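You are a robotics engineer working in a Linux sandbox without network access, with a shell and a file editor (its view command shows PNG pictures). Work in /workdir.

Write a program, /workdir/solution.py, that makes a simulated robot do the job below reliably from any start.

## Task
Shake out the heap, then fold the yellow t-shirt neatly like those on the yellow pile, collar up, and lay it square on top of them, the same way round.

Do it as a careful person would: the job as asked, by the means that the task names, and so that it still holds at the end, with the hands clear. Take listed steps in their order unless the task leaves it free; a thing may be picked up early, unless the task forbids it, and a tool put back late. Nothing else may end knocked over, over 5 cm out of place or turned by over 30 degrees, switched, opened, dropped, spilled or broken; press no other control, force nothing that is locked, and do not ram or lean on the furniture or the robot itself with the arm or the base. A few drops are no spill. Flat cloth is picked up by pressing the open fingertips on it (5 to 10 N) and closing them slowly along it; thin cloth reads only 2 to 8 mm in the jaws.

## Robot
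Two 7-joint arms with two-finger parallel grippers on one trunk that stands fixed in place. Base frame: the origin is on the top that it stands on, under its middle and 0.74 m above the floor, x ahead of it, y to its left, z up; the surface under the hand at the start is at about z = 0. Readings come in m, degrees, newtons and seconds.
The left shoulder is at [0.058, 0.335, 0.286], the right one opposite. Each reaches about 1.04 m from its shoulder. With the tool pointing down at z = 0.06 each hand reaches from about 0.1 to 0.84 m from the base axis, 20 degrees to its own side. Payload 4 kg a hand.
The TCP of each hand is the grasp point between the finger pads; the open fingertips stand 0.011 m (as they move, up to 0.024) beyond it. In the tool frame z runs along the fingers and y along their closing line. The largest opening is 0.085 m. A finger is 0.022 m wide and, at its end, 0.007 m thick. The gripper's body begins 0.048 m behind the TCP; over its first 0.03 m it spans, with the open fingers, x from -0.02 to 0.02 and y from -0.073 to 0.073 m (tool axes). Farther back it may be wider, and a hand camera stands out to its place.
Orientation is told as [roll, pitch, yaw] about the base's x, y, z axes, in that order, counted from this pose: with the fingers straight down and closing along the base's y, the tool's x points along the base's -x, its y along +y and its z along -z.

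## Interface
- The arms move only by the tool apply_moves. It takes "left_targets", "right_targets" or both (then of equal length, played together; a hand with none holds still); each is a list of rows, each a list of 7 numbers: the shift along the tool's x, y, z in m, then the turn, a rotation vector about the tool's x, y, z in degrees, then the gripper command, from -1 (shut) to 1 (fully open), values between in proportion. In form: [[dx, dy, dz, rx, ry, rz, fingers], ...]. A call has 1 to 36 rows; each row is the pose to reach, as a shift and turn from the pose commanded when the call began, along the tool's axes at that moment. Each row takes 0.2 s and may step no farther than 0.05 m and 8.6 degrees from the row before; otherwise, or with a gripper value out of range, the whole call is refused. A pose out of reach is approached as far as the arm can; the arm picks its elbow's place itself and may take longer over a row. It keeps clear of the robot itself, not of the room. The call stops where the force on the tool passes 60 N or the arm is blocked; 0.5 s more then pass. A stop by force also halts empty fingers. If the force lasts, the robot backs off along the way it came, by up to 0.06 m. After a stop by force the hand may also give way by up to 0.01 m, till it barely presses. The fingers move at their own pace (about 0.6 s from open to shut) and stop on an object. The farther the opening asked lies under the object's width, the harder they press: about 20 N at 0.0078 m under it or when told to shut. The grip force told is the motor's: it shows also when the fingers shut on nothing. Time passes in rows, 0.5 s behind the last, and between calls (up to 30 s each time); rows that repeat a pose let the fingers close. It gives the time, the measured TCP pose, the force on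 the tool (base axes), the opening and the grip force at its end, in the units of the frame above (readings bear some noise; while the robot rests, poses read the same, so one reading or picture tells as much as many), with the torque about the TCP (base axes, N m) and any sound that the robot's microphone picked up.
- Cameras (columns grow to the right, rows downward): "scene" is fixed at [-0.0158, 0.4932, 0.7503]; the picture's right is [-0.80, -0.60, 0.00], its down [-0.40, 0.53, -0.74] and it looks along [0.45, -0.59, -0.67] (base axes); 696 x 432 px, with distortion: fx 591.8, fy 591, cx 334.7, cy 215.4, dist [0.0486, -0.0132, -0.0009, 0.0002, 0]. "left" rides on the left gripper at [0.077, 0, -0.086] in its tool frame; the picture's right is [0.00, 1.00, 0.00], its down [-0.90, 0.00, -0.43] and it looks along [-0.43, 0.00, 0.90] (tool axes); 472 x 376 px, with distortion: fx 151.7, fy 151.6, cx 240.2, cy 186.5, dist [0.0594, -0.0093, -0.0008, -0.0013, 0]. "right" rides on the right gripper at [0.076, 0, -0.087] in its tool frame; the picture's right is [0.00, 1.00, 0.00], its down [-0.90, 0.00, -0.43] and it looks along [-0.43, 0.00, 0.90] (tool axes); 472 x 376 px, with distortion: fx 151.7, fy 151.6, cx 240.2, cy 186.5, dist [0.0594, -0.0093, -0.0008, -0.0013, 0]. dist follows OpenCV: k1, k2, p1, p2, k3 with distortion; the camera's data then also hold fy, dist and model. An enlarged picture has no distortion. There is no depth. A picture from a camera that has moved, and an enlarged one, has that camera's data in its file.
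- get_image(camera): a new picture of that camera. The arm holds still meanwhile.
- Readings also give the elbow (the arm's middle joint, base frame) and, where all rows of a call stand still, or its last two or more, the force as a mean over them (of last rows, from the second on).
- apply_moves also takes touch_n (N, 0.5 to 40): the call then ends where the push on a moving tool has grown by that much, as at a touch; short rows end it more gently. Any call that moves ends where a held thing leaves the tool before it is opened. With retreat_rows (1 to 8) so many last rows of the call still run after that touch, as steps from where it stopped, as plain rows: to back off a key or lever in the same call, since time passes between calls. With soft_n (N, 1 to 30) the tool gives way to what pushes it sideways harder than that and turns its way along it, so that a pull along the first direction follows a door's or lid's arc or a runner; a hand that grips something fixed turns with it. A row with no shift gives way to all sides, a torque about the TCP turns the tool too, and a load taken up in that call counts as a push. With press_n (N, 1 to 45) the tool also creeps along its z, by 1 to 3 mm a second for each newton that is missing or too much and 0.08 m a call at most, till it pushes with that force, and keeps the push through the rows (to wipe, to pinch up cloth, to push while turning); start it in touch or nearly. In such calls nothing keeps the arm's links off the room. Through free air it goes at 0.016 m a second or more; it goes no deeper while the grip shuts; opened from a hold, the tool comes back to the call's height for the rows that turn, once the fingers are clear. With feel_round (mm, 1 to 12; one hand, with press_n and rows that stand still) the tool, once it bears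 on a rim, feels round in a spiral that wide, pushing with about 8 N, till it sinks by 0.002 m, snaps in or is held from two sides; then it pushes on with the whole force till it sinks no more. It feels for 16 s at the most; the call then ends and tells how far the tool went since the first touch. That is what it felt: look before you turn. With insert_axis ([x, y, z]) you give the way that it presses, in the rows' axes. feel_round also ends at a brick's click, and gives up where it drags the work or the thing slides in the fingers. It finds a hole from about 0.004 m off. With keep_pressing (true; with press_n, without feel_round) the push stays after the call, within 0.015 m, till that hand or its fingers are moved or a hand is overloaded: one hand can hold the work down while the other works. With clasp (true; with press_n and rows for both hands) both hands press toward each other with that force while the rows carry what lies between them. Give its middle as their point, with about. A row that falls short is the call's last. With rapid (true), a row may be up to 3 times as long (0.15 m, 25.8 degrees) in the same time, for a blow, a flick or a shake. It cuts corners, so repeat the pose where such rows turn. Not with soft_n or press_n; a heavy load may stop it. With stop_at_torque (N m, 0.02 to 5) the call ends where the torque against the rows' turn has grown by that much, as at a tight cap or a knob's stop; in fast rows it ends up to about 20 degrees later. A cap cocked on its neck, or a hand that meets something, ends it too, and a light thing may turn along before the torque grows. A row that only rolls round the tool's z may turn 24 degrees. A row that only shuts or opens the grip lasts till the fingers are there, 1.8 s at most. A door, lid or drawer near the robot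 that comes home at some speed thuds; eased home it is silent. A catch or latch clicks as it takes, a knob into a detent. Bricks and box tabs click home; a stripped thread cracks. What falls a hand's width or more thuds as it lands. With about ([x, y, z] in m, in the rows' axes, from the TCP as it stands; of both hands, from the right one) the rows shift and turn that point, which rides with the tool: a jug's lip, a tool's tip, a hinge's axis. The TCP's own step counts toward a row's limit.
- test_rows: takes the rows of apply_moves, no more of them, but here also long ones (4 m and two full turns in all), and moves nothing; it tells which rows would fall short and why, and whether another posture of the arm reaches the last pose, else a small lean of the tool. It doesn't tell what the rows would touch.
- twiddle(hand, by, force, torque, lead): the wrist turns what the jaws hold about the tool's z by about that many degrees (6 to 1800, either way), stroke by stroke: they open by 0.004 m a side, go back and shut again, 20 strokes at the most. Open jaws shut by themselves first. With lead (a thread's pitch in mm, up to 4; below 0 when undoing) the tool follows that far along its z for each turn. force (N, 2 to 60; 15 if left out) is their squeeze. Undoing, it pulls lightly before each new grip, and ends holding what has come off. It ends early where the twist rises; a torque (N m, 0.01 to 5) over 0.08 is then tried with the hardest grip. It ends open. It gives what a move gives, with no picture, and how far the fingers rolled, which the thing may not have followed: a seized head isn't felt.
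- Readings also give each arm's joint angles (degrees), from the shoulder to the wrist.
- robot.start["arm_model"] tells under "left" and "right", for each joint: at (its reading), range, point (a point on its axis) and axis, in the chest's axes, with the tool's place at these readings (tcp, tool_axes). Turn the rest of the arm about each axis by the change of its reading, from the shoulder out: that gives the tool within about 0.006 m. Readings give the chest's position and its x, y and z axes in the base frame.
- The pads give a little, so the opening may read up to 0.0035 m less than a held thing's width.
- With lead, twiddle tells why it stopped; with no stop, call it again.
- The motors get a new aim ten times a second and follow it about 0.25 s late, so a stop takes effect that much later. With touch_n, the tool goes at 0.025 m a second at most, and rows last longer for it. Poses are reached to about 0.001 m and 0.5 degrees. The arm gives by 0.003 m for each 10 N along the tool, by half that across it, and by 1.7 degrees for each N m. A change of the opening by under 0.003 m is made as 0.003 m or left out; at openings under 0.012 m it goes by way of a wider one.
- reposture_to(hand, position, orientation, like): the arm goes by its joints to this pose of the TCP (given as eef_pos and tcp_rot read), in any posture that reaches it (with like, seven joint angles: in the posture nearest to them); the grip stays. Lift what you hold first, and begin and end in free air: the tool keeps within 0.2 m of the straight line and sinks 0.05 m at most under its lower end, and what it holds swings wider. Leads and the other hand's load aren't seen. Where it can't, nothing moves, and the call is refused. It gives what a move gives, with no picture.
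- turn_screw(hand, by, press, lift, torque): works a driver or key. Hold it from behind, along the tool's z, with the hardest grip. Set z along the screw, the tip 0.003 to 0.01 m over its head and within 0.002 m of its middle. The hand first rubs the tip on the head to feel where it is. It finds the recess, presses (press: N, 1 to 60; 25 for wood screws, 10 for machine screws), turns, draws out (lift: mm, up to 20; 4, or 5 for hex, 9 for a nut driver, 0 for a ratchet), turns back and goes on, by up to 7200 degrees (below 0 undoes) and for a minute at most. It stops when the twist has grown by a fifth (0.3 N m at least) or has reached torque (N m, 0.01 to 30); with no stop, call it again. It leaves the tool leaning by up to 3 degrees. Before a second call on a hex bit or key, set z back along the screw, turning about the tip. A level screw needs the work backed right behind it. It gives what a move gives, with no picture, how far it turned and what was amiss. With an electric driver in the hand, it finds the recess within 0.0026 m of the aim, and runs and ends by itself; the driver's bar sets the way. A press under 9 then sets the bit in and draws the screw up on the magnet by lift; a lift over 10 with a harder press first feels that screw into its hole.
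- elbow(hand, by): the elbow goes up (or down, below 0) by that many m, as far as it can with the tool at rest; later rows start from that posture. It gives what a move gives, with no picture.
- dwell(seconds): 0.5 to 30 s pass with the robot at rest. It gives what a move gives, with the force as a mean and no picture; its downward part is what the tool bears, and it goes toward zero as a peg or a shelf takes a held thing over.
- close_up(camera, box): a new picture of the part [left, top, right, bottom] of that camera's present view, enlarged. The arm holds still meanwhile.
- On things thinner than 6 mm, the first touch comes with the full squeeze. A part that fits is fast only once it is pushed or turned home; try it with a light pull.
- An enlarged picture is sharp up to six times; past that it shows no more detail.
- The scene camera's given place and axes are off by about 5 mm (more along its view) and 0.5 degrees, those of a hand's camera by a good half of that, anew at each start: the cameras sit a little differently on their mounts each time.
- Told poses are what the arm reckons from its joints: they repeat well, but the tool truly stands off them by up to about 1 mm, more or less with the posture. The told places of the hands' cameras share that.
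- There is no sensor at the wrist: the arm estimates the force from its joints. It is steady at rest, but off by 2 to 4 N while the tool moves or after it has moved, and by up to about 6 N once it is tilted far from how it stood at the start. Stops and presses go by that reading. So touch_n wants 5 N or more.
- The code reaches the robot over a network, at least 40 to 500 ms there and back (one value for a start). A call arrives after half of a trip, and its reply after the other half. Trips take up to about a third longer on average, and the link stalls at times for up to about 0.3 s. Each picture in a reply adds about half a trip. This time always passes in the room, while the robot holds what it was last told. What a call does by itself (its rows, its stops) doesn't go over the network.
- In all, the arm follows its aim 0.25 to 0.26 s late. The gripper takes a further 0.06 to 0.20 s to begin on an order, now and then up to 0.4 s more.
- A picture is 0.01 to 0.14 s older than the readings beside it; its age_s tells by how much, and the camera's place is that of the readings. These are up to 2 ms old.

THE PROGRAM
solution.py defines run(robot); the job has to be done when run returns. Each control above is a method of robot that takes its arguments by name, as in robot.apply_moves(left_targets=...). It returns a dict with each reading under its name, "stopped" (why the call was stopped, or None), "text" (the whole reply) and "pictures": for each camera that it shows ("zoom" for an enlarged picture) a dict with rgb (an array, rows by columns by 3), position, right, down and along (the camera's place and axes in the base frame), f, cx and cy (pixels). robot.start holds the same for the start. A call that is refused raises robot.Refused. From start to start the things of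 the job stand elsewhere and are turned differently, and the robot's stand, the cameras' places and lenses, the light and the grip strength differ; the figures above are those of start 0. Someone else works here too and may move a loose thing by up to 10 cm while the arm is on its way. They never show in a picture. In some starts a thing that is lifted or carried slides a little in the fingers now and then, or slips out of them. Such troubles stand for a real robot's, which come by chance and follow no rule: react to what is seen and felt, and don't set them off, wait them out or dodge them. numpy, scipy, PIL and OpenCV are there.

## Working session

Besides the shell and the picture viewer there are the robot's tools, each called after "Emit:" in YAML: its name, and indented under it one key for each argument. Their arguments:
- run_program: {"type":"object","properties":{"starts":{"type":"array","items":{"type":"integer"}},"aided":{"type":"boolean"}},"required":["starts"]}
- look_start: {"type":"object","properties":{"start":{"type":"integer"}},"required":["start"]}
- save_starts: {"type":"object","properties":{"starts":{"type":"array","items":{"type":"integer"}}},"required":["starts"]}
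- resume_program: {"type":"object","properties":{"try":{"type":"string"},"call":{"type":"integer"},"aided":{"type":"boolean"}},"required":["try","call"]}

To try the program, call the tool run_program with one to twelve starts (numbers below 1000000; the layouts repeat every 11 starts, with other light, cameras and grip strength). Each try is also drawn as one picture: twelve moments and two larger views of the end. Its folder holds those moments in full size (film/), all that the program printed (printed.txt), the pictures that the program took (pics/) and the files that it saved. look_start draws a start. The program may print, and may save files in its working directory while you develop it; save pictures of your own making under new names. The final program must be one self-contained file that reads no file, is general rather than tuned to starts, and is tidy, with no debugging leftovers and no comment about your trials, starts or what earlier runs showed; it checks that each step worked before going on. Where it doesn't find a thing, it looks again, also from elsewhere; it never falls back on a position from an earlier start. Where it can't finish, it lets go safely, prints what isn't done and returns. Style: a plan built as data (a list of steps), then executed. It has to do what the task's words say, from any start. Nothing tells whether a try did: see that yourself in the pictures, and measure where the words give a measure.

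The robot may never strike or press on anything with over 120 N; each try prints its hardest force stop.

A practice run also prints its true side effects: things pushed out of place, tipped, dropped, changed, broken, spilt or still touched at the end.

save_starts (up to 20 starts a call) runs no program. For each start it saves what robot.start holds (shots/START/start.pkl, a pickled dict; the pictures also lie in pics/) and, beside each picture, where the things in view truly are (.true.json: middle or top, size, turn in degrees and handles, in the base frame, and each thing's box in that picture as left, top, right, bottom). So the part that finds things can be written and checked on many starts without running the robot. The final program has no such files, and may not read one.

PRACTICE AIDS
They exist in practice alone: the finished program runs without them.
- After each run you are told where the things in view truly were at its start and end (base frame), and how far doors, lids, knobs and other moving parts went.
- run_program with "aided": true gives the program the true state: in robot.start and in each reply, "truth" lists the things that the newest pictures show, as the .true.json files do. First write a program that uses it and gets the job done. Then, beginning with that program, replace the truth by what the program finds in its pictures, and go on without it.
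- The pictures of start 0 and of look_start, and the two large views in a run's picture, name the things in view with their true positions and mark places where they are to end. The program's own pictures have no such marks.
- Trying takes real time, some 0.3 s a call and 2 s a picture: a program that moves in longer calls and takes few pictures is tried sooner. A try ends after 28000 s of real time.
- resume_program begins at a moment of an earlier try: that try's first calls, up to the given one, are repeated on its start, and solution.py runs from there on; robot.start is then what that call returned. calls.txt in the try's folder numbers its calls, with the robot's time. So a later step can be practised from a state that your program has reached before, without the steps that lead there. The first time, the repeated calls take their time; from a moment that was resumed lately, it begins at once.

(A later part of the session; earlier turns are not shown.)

View /workdir/tmp/m.png

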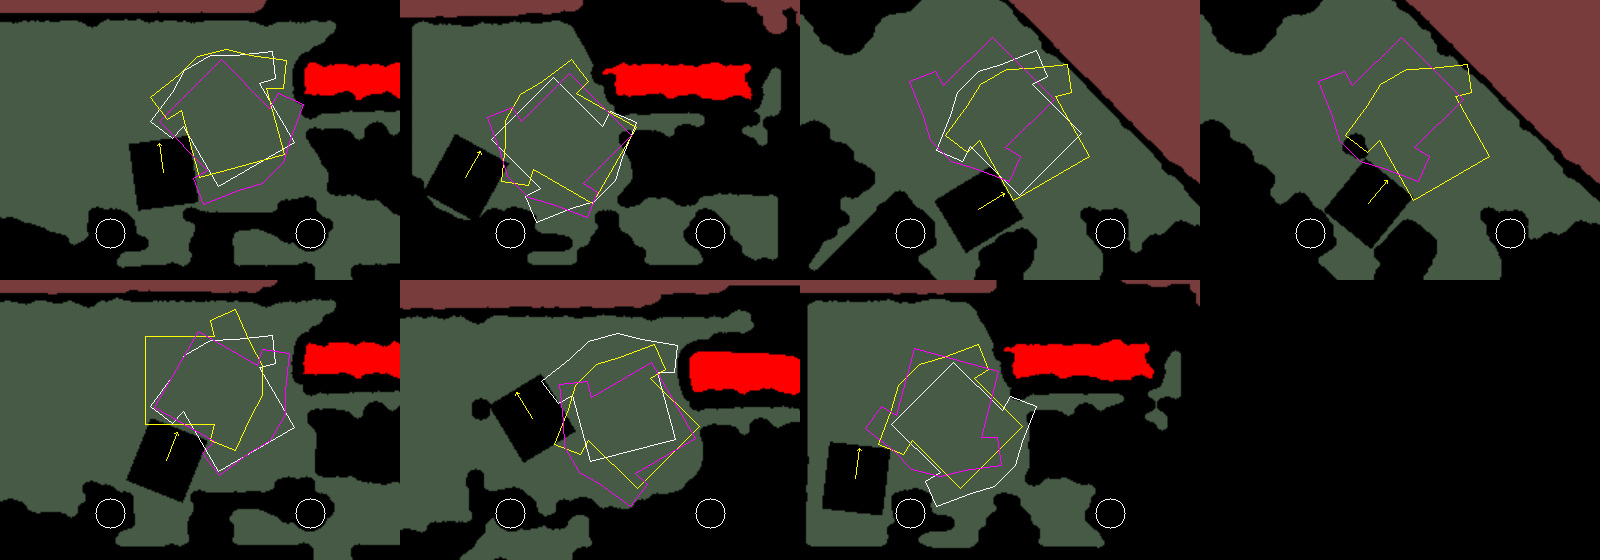

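```bash
cd /workdir; ls; wc -l src/*.py core.py hooks.py solution.py
```

```text
__pycache__
build.sh
core.py
dev.py
dev2.py
geo.py
hooks.py
pics
rig0.py
runs
shots
show.py
solution.py
src
start0
t_arm.py
t_lay.py
t_map.py
tmp
tools.py
   66 src/a_base.py
  228 src/b_arms.py
   93 src/c_see.py
  105 src/d_room.py
  147 src/e_cloth.py
  103 src/f_haul.py
   94 src/g_layout.py
  836 core.py
   20 hooks.py
   28 solution.py
 1720 total
```

```bash
cd /workdir; cat src/a_base.py src/b_arms.py
```

```text
"""Shake out a heaped t-shirt, fold it and lay it on the pile, collar up.

Lengths are in metres and angles in degrees, in the base frame. A hand's pose is
(x, y, z, yaw, lean x, lean y): where its closed fingertips are, how it is turned about the
vertical, and how far its fingers point away from straight down, toward x and y.
"""
import itertools
from collections import namedtuple

import cv2
import numpy as np
from scipy import ndimage
from scipy.interpolate import interp1d
from scipy.linalg import block_diag
from scipy.spatial.transform import Rotation
from scipy.stats import theilslopes

HANDS = ("left", "right")


class Trouble(Exception):
    """A step did not work."""


# ---------------------------------------------------------------- plane geometry

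def vec(*values):
    return np.array(values, float)


def length(v):
    return np.linalg.norm(v, axis=-1)


def unit(v):
    return v / np.maximum(length(v), 1e-9)[..., None]


def dot(a, b):
    return (a * b).sum(-1)


def across(v):
    """The vector turned a quarter turn to the left."""
    return np.stack([-v[..., 1], v[..., 0]], -1)


def bearing(v):
    return np.degrees(np.arctan2(v[..., 1], v[..., 0]))


def toward(angle):
    return np.stack([np.cos(np.radians(angle)), np.sin(np.radians(angle))], -1)


def wrapped(angle, about=0.0):
    return about + (angle - about + 180) % 360 - 180


def raised(xy, z):
    return np.concatenate([xy, np.broadcast_to(z, xy.shape[:-1])[..., None]], -1)


def excess(value):
    return np.maximum(value, 0.0)


# ---------------------------------------------------------------- the arms

SHOULDERS = vec((0.058, 0.335, 0.286), (0.058, -0.335, 0.286))
UPPER_ARM, FOREARM = 0.421, 0.314
FINGERTIP = 0.024                    # closed fingertips beyond the TCP
WRIST = 0.31 + FINGERTIP             # wrist centre behind the fingertips
WIDE_OPEN = 0.085
# Balls that enclose a hand: x, y, z in tool axes from the fingertips, and radius.
HAND_BALLS = vec((0, 0.022, -0.014, 0.013), (0, -0.022, -0.014, 0.013),
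                 (0, 0.034, -0.05, 0.018), (0, -0.034, -0.05, 0.018),
                 (0, 0.044, -0.09, 0.024), (0, -0.044, -0.09, 0.024),
                 (0.072, 0, -0.125, 0.03), (0.055, 0, -0.21, 0.04), (0, 0, -0.135, 0.044),
                 (0, 0, -0.195, 0.047), (0, 0, -0.265, 0.047), (0, 0, -WRIST, 0.052))
RADII = np.r_[HAND_BALLS[:, 3], 0.045, 0.045, 0.055, 0.05, 0.05]
HAND, LOWER_ARM = slice(0, 12), slice(0, 15)
# The robot's fixed parts as capsules (end, end, radius): two columns and the post.
TRUNK = [(vec(0.06, 0.33, 0), vec(0.06, 0.33, 0.29), 0.052),
         (vec(0.06, -0.33, 0), vec(0.06, -0.33, 0.29), 0.052),
         (vec(0, 0, 0), vec(0, 0, 0.03), 0.052),
         (vec(0.02, 0, 0.06), vec(-0.1, 0, 0.06), 0.04),
         (vec(0.01, 0, 0.07), vec(-0.19, 0, 0.92), 0.028)]
PARKED = vec((0.3, 0.24, 0.41), (0.3, -0.24, 0.41))

# How far a pose may stray from its aim at unit cost: place, yaw, lean across the closing
# line and lean along it.
LOOSE = (0.15, 120, 40, 40)
VIEWING = (0.03, 120, 8, 8)
CARRYING = (0.001, 30, 30, 30)
LAYING = (0.001, 15, 15, 15)
PINCHING = (0.001, 8, 14, 1.5)
PLUCKING = (0.001, 70, 20, 1.5)
FIXED = (1e-4, 0.05, 0.05, 0.05)

Aim = namedtuple("Aim", "pose slack")


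def aim(xy, z, yaw, slack, lean=(0, 0)):
    return Aim(vec(*xy, z, yaw, *lean), slack)


def tool_axes(pose):
    """The tool's x, y and z axes as the rows of a matrix."""
    lean = np.radians(pose[..., 4:6])
    tilt = length(lean)[..., None]
    sine, versine = np.sinc(tilt / np.pi), np.sinc(tilt / (2 * np.pi)) ** 2 / 2
    level = toward(pose[..., 3])
    axes = []
    for axis in (-level, across(level)):
        share = dot(lean, axis)[..., None]
        axes.append(np.concatenate([axis - versine * share * lean, sine * share], -1))
    return np.stack(axes + [np.concatenate([lean * sine, -np.cos(tilt)], -1)], -2)


def natural_yaw(hand, xy):
    """The yaw at which the last joint is in the middle of its range."""
    return bearing(xy - SHOULDERS[hand, :2]) + 180


def posture(poses):
    """Both arms with the elbows up: enclosing balls, reach, wrist bend and wrist twist."""
    axes = tool_axes(poses)
    hand = poses[..., None, :3] + HAND_BALLS[:, :3] @ axes
    wrist = hand[..., -1, :]
    reach, out = length(wrist - SHOULDERS), unit(wrist - SHOULDERS)
    span = np.clip(reach, 0.15, UPPER_ARM + FOREARM - 0.005)[..., None]
    along = (span ** 2 + UPPER_ARM ** 2 - FOREARM ** 2) / (2 * span)
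    up = unit(vec(0, 0, 1) - out * out[..., 2:])
    elbow = SHOULDERS + out * along + up * np.sqrt(excess(UPPER_ARM ** 2 - along ** 2))
    links = [wrist + (elbow - wrist) * part for part in (0.33, 0.67, 1)]
    links += [elbow + (SHOULDERS - elbow) * part for part in (0.3, 0.6)]
    forearm = unit(wrist - elbow)
    bend = np.degrees(np.arccos(np.clip(dot(forearm, axes[..., 2, :]), -1, 1)))
    hinge = np.cross(forearm, axes[..., 2, :])
    twist = np.degrees(np.arctan2(dot(hinge, axes[..., 0, :]), -dot(hinge, axes[..., 1, :])))
    twist = wrapped(twist, poses[..., 3] - bearing(out) - 180)
    return np.concatenate([hand, np.stack(links, -2)], -2), reach, bend, twist


def trunk_distance(points):
    gaps = []
    for start, end, radius in TRUNK:
        part = np.clip(dot(points - start, end - start) / dot(end - start, end - start), 0, 1)
        gaps.append(length(points - start - part[..., None] * (end - start)) - radius)
    return np.min(gaps, 0)


def strain(poses, room):
    """How far pairs of poses go beyond the arms' limits and clearances; about 1 is harmless."""
    balls, reach, bend, twist = posture(poses)
    apart = length(balls[..., 0, :, None, :] - balls[..., 1, None, :, :]) - RADII[:, None] - RADII
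    lower = balls[..., LOWER_ARM, :]
    terms = [excess(reach - 0.70) / 0.006, excess(0.29 - reach) / 0.006,
             excess(bend - 106) / 3, excess(24 - bend) / 5,
             excess(abs(twist) - 135) / 8, twist / 250,
             excess(0.016 - apart.min(-1)) / 0.005, excess(0.016 - apart.min(-2)) / 0.005,
             excess(0.022 - trunk_distance(lower) + RADII[LOWER_ARM]) / 0.006,
             excess(0.008 - lower[..., 2:, 2] + RADII[LOWER_ARM][2:]) / 0.004]
    if room:
        terms.append(room.crowding(lower, RADII[LOWER_ARM]))
    return np.concatenate([term.reshape(poses.shape[:-2] + (-1,)) for term in terms], -1)


def fit_path(aims, room, stiffness=1.0):
    """Poses as near to the aims (a list of pairs) as the arms allow, and what they cost."""
    wanted = np.array([[one.pose for one in pair] for pair in aims])
    slack = np.array([[one.slack for one in pair] for pair in aims], float)
    scale = np.tile(vec(0.04, 0.04, 0.04, 18, 14, 14), 2)
    count = len(aims)

    def misfit(shift):
        poses = wanted + (shift * scale).reshape(shift.shape[:-1] + (2, 6))
        level, level_aim = toward(poses[..., 3]), toward(wanted[..., 3])
        off = [(poses[..., k] - wanted[..., k]) / slack[..., k // 3] for k in range(4)]
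        off.append((dot(poses[..., 4:], level) - dot(wanted[..., 4:], level_aim)) / slack[..., 2])
        off.append((dot(poses[..., 4:], across(level)) - dot(wanted[..., 4:], across(level_aim)))
                   / slack[..., 3])
        return np.concatenate(off + [strain(poses, room)], -1)

    steps = np.kron(np.diff(np.eye(count), axis=0), np.eye(12)) * stiffness
    smooth = steps.T @ steps

    def cost(shift):
        return (misfit(shift) ** 2).sum() + shift.ravel() @ smooth @ shift.ravel()

    shift = np.zeros((count, 12))
    best, damping = cost(shift), 0.3
    for _ in range(40):
        now = misfit(shift)
        slope = (misfit(shift + 1e-3 * np.eye(12)[:, None]) - now).transpose(1, 0, 2) / 1e-3
        matrix = smooth + block_diag(*(slope @ slope.transpose(0, 2, 1)))
        gradient = (slope @ now[..., None]).ravel() + smooth @ shift.ravel()
        while damping < 1e4:
            change = np.linalg.solve(matrix + damping * np.eye(len(matrix)), -gradient)
            trial = shift + change.reshape(count, 12)
            gain = best - cost(trial)
            if gain > 0:
                shift, best, damping = trial, best - gain, damping / 3
                break
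            damping = damping * 5 + 0.05
        if gain < 0.001 * best:
            break
    return wanted + (shift * scale).reshape(count, 2, 6), best


class Arms:
    """Moves the two hands along paths that keep clear of the robot and the room."""

    def __init__(self, robot):
        self.robot = robot
        self.reading = robot.start
        self.room = None
        self.opening = vec(*(self.width(hand) for hand in (0, 1)))

    def width(self, hand):
        return self.reading[HANDS[hand] + "_gripper_width"]

    def force(self, hand):
        return vec(*self.reading[HANDS[hand] + "_wrist_force"])

    def poses(self):
        poses = np.zeros((2, 6))
        for hand, name in enumerate(HANDS):
            turn = Rotation.from_euler("xyz", self.reading[name + "_tcp_rot"], degrees=True)
            axes = (turn.as_matrix() * vec(-1, 1, -1)).T
            pose = poses[hand]
            pose[:3] = vec(*self.reading[name + "_eef_pos"]) + FINGERTIP * axes[2]
            pose[4:] = unit(axes[2, :2]) * np.degrees(np.arccos(np.clip(-axes[2, 2], -1, 1)))
            yaw = bearing(tool_axes(pose)[:2] @ axes[0] * vec(1, -1))
            twist = self.reading[name + "_joint angles"][6] * (2 * hand - 1)
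            pose[3] = wrapped(yaw, natural_yaw(hand, (pose[:3] - WRIST * axes[2])[:2]) + twist)
        return poses

    def play(self, poses, openings=None, hands=(0, 1), **options):
        """Runs through pairs of poses, one row each."""
        poses = np.array(poses)
        openings = np.broadcast_to(self.opening if openings is None else openings, (len(poses), 2))
        while len(poses):
            now = self.poses()
            turned = abs(poses[:, :, 3:] - now[:, 3:]).sum(-1).max(-1)
            count = max(1, min(36, np.argmax(np.append(turned, 999) > 150)))
            rows = {}
            for hand in hands:
                start, axes = tool_axes(now[hand]), tool_axes(poses[:count, hand])
                shift = poses[:count, hand, :3] - now[hand, :3] - FINGERTIP * (axes[:, 2] - start[2])
                turn = Rotation.from_matrix(start @ axes.transpose(0, 2, 1)).as_rotvec(degrees=True)
                fingers = np.clip(2 * openings[:count, hand] / WIDE_OPEN - 1, -1, 1)
                rows[HANDS[hand] + "_targets"] = np.c_[shift @ start.T, turn, fingers].tolist()
            self.reading = self.robot.apply_moves(**rows, **options)
            self.opening = openings[count - 1].copy()
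            if self.reading["stopped"]:
                raise Trouble("a move was stopped: " + str(self.reading["stopped"]))
            poses, openings = poses[count:], openings[count:]

    def follow(self, path, speed=1.0, opening=None, rest=0):
        """Goes through the poses of a path in even rows and checks that the hands arrive."""
        path = np.concatenate([self.poses()[None], path])
        steps = np.diff(path, axis=0)
        rows = np.maximum(length(steps[..., :3]) / (0.044 * speed), length(steps[..., 3:]) / 7.2)
        clock = np.r_[0, np.cumsum(rows.max(-1) + 1e-6)]
        ticks = np.linspace(0, clock[-1], int(np.ceil(clock[-1])) + 1)[1:]
        poses = interp1d(clock, path, axis=0)(np.r_[ticks, [clock[-1]] * rest])
        self.play(poses, opening)
        if length(self.poses()[:, :3] - path[-1, :, :3]).max() > 0.012:
            raise Trouble("a hand fell short")

    def plan(self, route):
        """A path along a route: a list of {hand: aim}. A hand without an aim keeps out of the way."""
        last = [Aim(pose, LOOSE) for pose in self.poses()]
        aims = [[Aim(one.pose, FIXED) for one in last]]
        for stage in route:
            goal = [stage.get(hand, Aim(last[hand].pose, LOOSE)) for hand in (0, 1)]
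            steps = np.array([b.pose - a.pose for a, b in zip(last, goal)])
            count = int(max(length(steps[:, :3]).max() / 0.07, length(steps[:, 3:]).max() / 25)) + 1
            for k in range(1, count):
                aims.append([Aim(a.pose + step * k / count, np.maximum(a.slack, b.slack))
                             for a, b, step in zip(last, goal, steps)])
            aims.append(goal)
            last = goal
        path, _ = fit_path(aims, self.room)
        return path[1:]

    def go(self, route, **options):
        self.follow(self.plan(route), **options)

    def picture(self, hand):
        return self.robot.get_image(camera=HANDS[hand])["pictures"][HANDS[hand]]
```

```bash
cd /workdir; cat src/c_see.py src/d_room.py src/e_cloth.py
```

```text
# ---------------------------------------------------------------- pictures

def disc(radius):
    return cv2.getStructuringElement(cv2.MORPH_ELLIPSE, (2 * radius + 1,) * 2)


def morph(mask, operation, radius):
    return cv2.morphologyEx(mask.astype(np.uint8), operation, disc(radius)).astype(bool)


def blur(image, sigma):
    return cv2.GaussianBlur(image.astype(np.float32), (0, 0), sigma)


def pieces(mask, least):
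    """The connected parts of a mask that have so many cells, the largest first."""
    labels, _ = ndimage.label(mask)
    sizes = np.bincount(labels.ravel())[1:]
    return [labels == k + 1 for k in np.argsort(-sizes) if sizes[k] >= least]


def project(picture, points):
    """Columns and rows of points in a hand's picture, and which of them it shows."""
    offset = points - picture["position"]
    depth = offset @ picture["along"]
    x, y = (np.clip(offset @ picture[axis] / np.maximum(depth, 1e-3), -2, 2)
            for axis in ("right", "down"))
    shown = depth > 0.01
    if "dist" in picture:
        shown &= (y < 0.12) | (abs(x) > 0.42 + 1.6 * y) | (abs(x) < 0.3) & (y < 0.55)  # fingers
        k1, k2, p1, p2, _ = picture["dist"]
        r2 = np.minimum(x * x + y * y, 4.5)
        gain = 1 + k1 * r2 + k2 * r2 * r2
        x, y = (x * gain + 2 * p1 * x * y + p2 * (r2 + 2 * x * x),
                y * gain + 2 * p2 * x * y + p1 * (r2 + 2 * y * y))
    column = picture["f"] * x + picture["cx"]
    row = picture.get("fy", picture["f"]) * y + picture["cy"]
    height, width = picture["rgb"].shape[:2]
    shown &= (column > 1) & (column < width - 2) & (row > 1) & (row < height - 2)
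    return column.astype(np.float32), row.astype(np.float32), shown


def brightness(picture):
    return np.log(picture["rgb"].astype(np.float32) + 25).mean(-1)


def is_yellow(rgb):
    hue, saturation, value = cv2.split(cv2.cvtColor(rgb, cv2.COLOR_RGB2HSV))
    return (hue >= 15) & (hue <= 32) & (saturation > 120) & (value > 35)


class Place(namedtuple("Place", "centre angle")):
    """A frame on the table. For a shirt, its first axis points from the hem to the collar."""

    def at(self, ahead, left=0.0):
        axis = toward(self.angle)
        return (self.centre + axis * np.asarray(ahead)[..., None]
                + across(axis) * np.asarray(left)[..., None])

    def local(self, xy):
        axis = toward(self.angle)
        return np.stack([dot(xy - self.centre, axis), dot(xy - self.centre, across(axis))], -1)


class Grid:
    """Square cells on the table, about the centre of a place."""

    def __init__(self, place, half, cell):
        self.place, self.half, self.cell = place, half, cell
        self.ticks = np.arange(-half, half + cell / 2, cell)
        self.xy = place.at(*np.meshgrid(self.ticks, self.ticks, indexing="ij"))

    def index(self, xy):
        return (self.place.local(xy) + self.half) / self.cell

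    def sample(self, field, xy):
        index = np.moveaxis(self.index(xy), -1, 0)
        return ndimage.map_coordinates(field, index, output=float, order=1, mode="nearest")

    def view(self, picture, z=0.0, image=None):
        """A picture as it falls on the cells at a height, and which cells it shows."""
        column, row, shown = project(picture, raised(self.xy, z))
        image = picture["rgb"] if image is None else image
        return cv2.remap(image, column, row, cv2.INTER_LINEAR), shown

    def clearance(self, mask):
        """The distance of each cell from the mask, below zero inside it."""
        if not mask.any():
            return np.full(mask.shape, 2 * self.half)
        return self.cell * (ndimage.distance_transform_edt(~mask)
                            - ndimage.distance_transform_edt(mask))


# ---------------------------------------------------------------- the room

MAP = Grid(Place(vec(0.2, 0), 0.0), 0.8, 0.005)
CLUTTER_TOP = 0.045


def yellow_things(pictures):
    """Masks of the yellow things on the map, as most pictures see them."""
    views = [MAP.view(picture, 0.025) for picture in pictures]
    votes = sum(is_yellow(rgb) & shown for rgb, shown in views)
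    count = sum(shown.astype(int) for _, shown in views)
    return pieces(morph(votes > 0.4 * np.maximum(count, 1), cv2.MORPH_OPEN, 2), 300)


def plain_surfaces(pictures):
    """Masks of the bare table and of walls, from pairs of pictures taken at once.

    Both are free of edges, but only on the table does the faint shading of a pair agree.
    """
    edges, shades, seen = [], [], []
    for picture in pictures:
        light = blur(np.log(picture["rgb"] + 25.0), 1.1)
        edge = np.sqrt((cv2.Sobel(light, -1, 1, 0) ** 2 + cv2.Sobel(light, -1, 0, 1) ** 2).mean(-1))
        layers, shown = MAP.view(picture, 0.0, np.dstack([edge / 8, light.mean(-1)]))
        edges.append(layers[..., 0])
        shades.append(layers[..., 1])
        seen.append(shown & (length(MAP.xy - picture["position"][:2]) < 0.75))
    usual_edge = np.ma.median(np.ma.array(edges, mask=~np.array(seen)), axis=0).filled(1)
    plain = morph(usual_edge < 0.014, cv2.MORPH_OPEN, 3)
    inner = morph(plain, cv2.MORPH_ERODE, 3)
    shading = []
    for edge, shade, shown in zip(edges, shades, seen):
        weight = inner & shown & (edge < 0.03)
        fine, coarse = (blur(shade * weight, s) / (blur(weight, s) + 1e-6) for s in (1.5, 5))
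        shading.append(np.clip(fine - coarse, -0.01, 0.01) * weight)
    first, second = np.array(shading[0::2]), np.array(shading[1::2])
    shared = (first != 0) & (second != 0)
    table, walls = np.zeros_like(plain), np.zeros_like(plain)
    for piece in pieces(plain, 100):
        a, b = first[shared & piece], second[shared & piece]
        if a @ b > 0.45 * np.sqrt((a @ a) * (b @ b)):
            table |= piece
        elif piece.sum() > 3000 and len(a) > 1000:
            walls |= piece
    return table, walls


def surface_points(pictures):
    """Points in space on which several pictures, taken near one another, agree."""
    main = pictures[0]
    details = [blur(light, 1.2) - blur(light, 3.2) for light in map(brightness, pictures)]
    energy = blur(details[0] ** 2, 3)
    height, width = energy.shape
    pixels = np.stack(np.meshgrid(np.arange(width), np.arange(height)), -1).astype(np.float32)
    lens = vec((main["f"], 0, main["cx"]), (0, main["fy"], main["cy"]), (0, 0, 1))
    flat = cv2.undistortPoints(pixels.reshape(-1, 1, 2), lens, vec(*main["dist"]))
    rays = main["along"] + flat.reshape(height, width, 2) @ vec(main["right"], main["down"])
    usable = project(main, main["position"] + rays)[2] & (energy > 0.02 ** 2) & (rays[..., 2] < -0.2)
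    rays /= np.maximum(-rays[..., 2:], 0.2)
    best, found = np.zeros((height, width)), np.zeros((height, width, 3))
    for z in np.arange(-0.03, 0.33, 0.012):
        points, match = main["position"] + rays * (main["position"][2] - z), usable
        for picture, detail in zip(pictures[1:], details[1:]):
            column, row, shown = project(picture, points)
            other = cv2.remap(detail, column, row, cv2.INTER_LINEAR)
            likeness = blur(details[0] * other, 3) / np.sqrt(energy * blur(other ** 2, 3) + 1e-9)
            match = np.minimum(match, likeness * shown)
        better = match > best
        best[better], found[better] = match[better], points[better]
    return found[best > 0.85]


class Room:
    """Where the table is bare, and where low things, tall things and walls stand."""

    def __init__(self, pictures, points, yellow):
        table, walls = plain_surfaces(pictures)
        cloth = morph(yellow, cv2.MORPH_DILATE, 7)
        tops = np.zeros(table.shape)
        cells = np.clip(MAP.index(points[:, :2]).round().astype(int), 0, len(tops) - 1)
        np.maximum.at(tops, tuple(cells.T), points[:, 2])
        tops[cloth | (trunk_distance(raised(MAP.xy, 0.1)) < 0.04)] = 0
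        tall = np.zeros_like(table)
        for piece in pieces(morph(tops > 0.08, cv2.MORPH_CLOSE, 2), 80):
            tall |= piece
        self.top = tops[tall].max(initial=0) + 0.02
        self.from_tall = MAP.clearance(tall)
        self.from_walls = MAP.clearance(walls) - 0.02
        self.table = (morph(table | cloth, cv2.MORPH_CLOSE, 5) & (self.from_tall > 0.04)
                      & (self.from_walls > 0) & (trunk_distance(raised(MAP.xy, 0.03)) > 0.01))
        self.from_clutter = MAP.clearance(~self.table)

    def set_pile(self, pile):
        covered = (abs(pile.local(MAP.xy)) < PILE_SIZE / 2 + 0.012).all(-1)
        self.from_clutter = MAP.clearance(~self.table | covered)

    def crowding(self, centres, radii):
        """How much too near balls are to each kind of thing; about 1 is harmless."""
        xy, z = centres[..., :2], centres[..., 2]
        gaps = (np.maximum(MAP.sample(self.from_clutter, xy) + 0.012, z - CLUTTER_TOP),
                np.maximum(MAP.sample(self.from_tall, xy), z - self.top) - 0.035,
                MAP.sample(self.from_walls, xy) - 0.03)
        return np.concatenate([excess(radii - gap) / 0.007 for gap in gaps], -1)


# ---------------------------------------------------------------- the shirts

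PILE_SIZE = vec(0.2, 0.18)           # a folded shirt: collar to fold, side to side
PILE_TOP = 0.04
NECKLINE = 0.025                     # least contrast of a front neckline
HALF_LENGTH, HALF_WIDTH = 0.195, 0.146
ARMHOLE = vec(0.095, 0.135)          # middle of the armhole seam, from the middle of the shirt


class Outline:
    """The largest yellow thing that a picture shows about a point, seen from above."""

    def __init__(self, picture, centre, z, half=0.42, pile=None):
        self.picture = picture
        self.grid = grid = Grid(Place(centre, 0.0), half, 0.002)
        rgb, shown = grid.view(picture, z)
        yellow = is_yellow(rgb) & shown
        if pile:
            eye = picture["position"]
            for level in (0.0, PILE_TOP):
                xy = eye[:2] + (grid.xy - eye[:2]) * (eye[2] - level) / (eye[2] - z)
                yellow &= (abs(pile.local(xy)) > PILE_SIZE / 2 + 0.008).any(-1)
        found = pieces(morph(yellow, cv2.MORPH_OPEN, 2), 1500)
        if not found:
            raise Trouble("no yellow cloth is in view")
        self.mask = ndimage.binary_fill_holes(found[0])
        self.points = grid.xy[self.mask]
        self.centre = self.points.mean(0)
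        self.area = len(self.points) * grid.cell ** 2
        rim = morph(self.mask, cv2.MORPH_DILATE, 2)
        self.whole = shown[rim].all() and not (rim[[0, -1]].any() or rim[:, [0, -1]].any())
        self.edge = grid.xy[self.mask & ~ndimage.binary_erosion(self.mask)]

    def covers(self, xy):
        return self.grid.sample(self.mask.view(np.uint8), xy)

    def inside(self, tip):
        """The spot at which to pinch a tip."""
        return self.points[length(self.points - tip) < 0.03].mean(0)

    def corners(self):
        """The sharp tips of the outline."""
        kernel = disc(15).astype(np.float32)
        share = cv2.filter2D(self.mask.astype(np.float32), -1, kernel / kernel.sum())
        share = self.grid.sample(share, self.edge)
        found = []
        for k in np.argsort(share):
            if share[k] < 0.42 and all(length(self.edge[k] - tip) > 0.04 for tip in found):
                found.append(self.edge[k])
        return found

    def rectangle(self):
        """The place and size of the smallest rectangle around it."""
        centre, size, angle = cv2.minAreaRect(self.edge.astype(np.float32))
        return Place(vec(*centre), angle), vec(*size) + self.grid.cell


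def neckline_contrast(picture, collar, z):
    """How dark a line runs where a front neckline would, below a place at the collar's tips."""
    sweep, size = np.meshgrid(np.linspace(-65, 65, 41), np.linspace(0.04, 0.095, 45))
    light, best = blur(brightness(picture), 0.8), 0.0
    for ahead, left, wide in itertools.product((-0.01, 0, 0.01), np.linspace(-0.012, 0.012, 7),
                                               (0.72, 0.8, 0.9)):
        curve = toward(sweep) * size[..., None]
        xy = collar.at(ahead - curve[..., 0], left + wide * curve[..., 1])
        column, row, _ = project(picture, raised(xy, z))
        rings = cv2.remap(light, column, row, cv2.INTER_LINEAR)
        rings = ndimage.gaussian_filter1d(rings, 4, axis=0) - rings
        best = max(best, np.median(rings, 1)[5:-5].max())
    return best


def as_pile(outline):
    """The place of a neat pile with its collar ahead, or None if the outline is no such thing."""
    place, size = outline.rectangle()
    if not outline.whole or abs(size - PILE_SIZE.mean()).max() > 0.04 or outline.area < 0.84 * size.prod():
        return None
    ways = [Place(place.centre, wrapped(place.angle + 90 * k)) for k in range(4)]
    contrast = [neckline_contrast(outline.picture, Place(way.at(size[k % 2] / 2), way.angle), PILE_TOP)
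                for k, way in enumerate(ways)]
    return ways[np.argmax(contrast)] if max(contrast) > NECKLINE else None


def patch(place, ahead, left):
    """Points that fill a rectangle, given by its ranges in a place's frame."""
    return place.at(*np.meshgrid(np.linspace(*ahead, 15), np.linspace(*left, 15)))


def find_hem(outline):
    """The place of a shirt whose hem end lies open in the outline, or None."""
    best, found = 0.16, None
    for a, b in itertools.permutations(outline.corners(), 2):
        half = length(a - b) / 2
        if not 0.12 < half < 0.16:
            continue
        hem = Place((a + b) / 2, bearing(a - b) - 90)
        wrong = (2 * (1 - outline.covers(patch(hem, (0.015, 0.15), (0.012 - half, half - 0.012))).mean())
                 + outline.covers(patch(hem, (-0.045, -0.018), (-half, half))).mean()
                 + sum(outline.covers(patch(hem, (0, 0.12), (side * 0.165, side * 0.19))).mean()
                       for side in (1, -1)) / 2
                 + abs(half - HALF_WIDTH) * 3)
        if wrong < best:
            best, found = wrong, Place(hem.at(HALF_LENGTH), hem.angle)
    return found and centred(outline, found)


def extent(outline, place, axis, stations):
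    """Where the cloth begins and ends along an axis of a place, at stations on the other axis."""
    points = place.local(outline.points)
    rows = [points[abs(points[:, 1 - axis] - station) < 0.004, axis] for station in stations]
    return np.array([(row.min(), row.max()) if len(row) else (0, 0) for row in rows])


def centred(outline, place):
    """A shirt's place, set true by the sides of its lower half and by its hem."""
    stations = np.linspace(-0.17, -0.06, 9)
    slope, offset = theilslopes(extent(outline, place, 1, stations).mean(1), stations)[:2]
    place = Place(place.at(0, offset), place.angle + np.degrees(np.arctan(slope)))
    hem = np.median(extent(outline, place, 0, np.linspace(-0.07, 0.07, 7))[:, 0])
    return Place(place.at(hem + HALF_LENGTH), place.angle)


def lies_flat(outline, place):
    """Whether the whole shirt lies open at a place, with both sleeves out."""
    points = place.local(outline.points)
    body = outline.covers(patch(place, (-0.18, 0.135), (-0.125, 0.125))).mean()
    sleeves = min((points[:, 1] * side > HALF_WIDTH + 0.008).sum() for side in (1, -1))
    return (body > 0.97 and abs(points[:, 0].max() - HALF_LENGTH) < 0.028
            and sleeves * outline.grid.cell ** 2 > 0.0012)


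def collar_of(outline, place):
    points = place.local(outline.points)
    return Place(place.at(points[abs(points[:, 1]) < 0.07, 0].max()), place.angle)


def cuff_of(outline, place, side):
    """The middle of a sleeve's end, and the way that the sleeve points."""
    points = place.local(outline.points)
    sleeve = outline.points[(points[:, 1] * side > HALF_WIDTH + 0.004) & (points[:, 0] > -0.02)]
    way = unit(sleeve.mean(0) - place.at(ARMHOLE[0], side * (ARMHOLE[1] - 0.04)))
    reach = sleeve @ way
    end = sleeve[reach > reach.max() - 0.025]
    middle = end.mean(0)
    return middle + way * ((end - middle)[abs((end - middle) @ across(way)) < 0.012] @ way).max(initial=0), way
```

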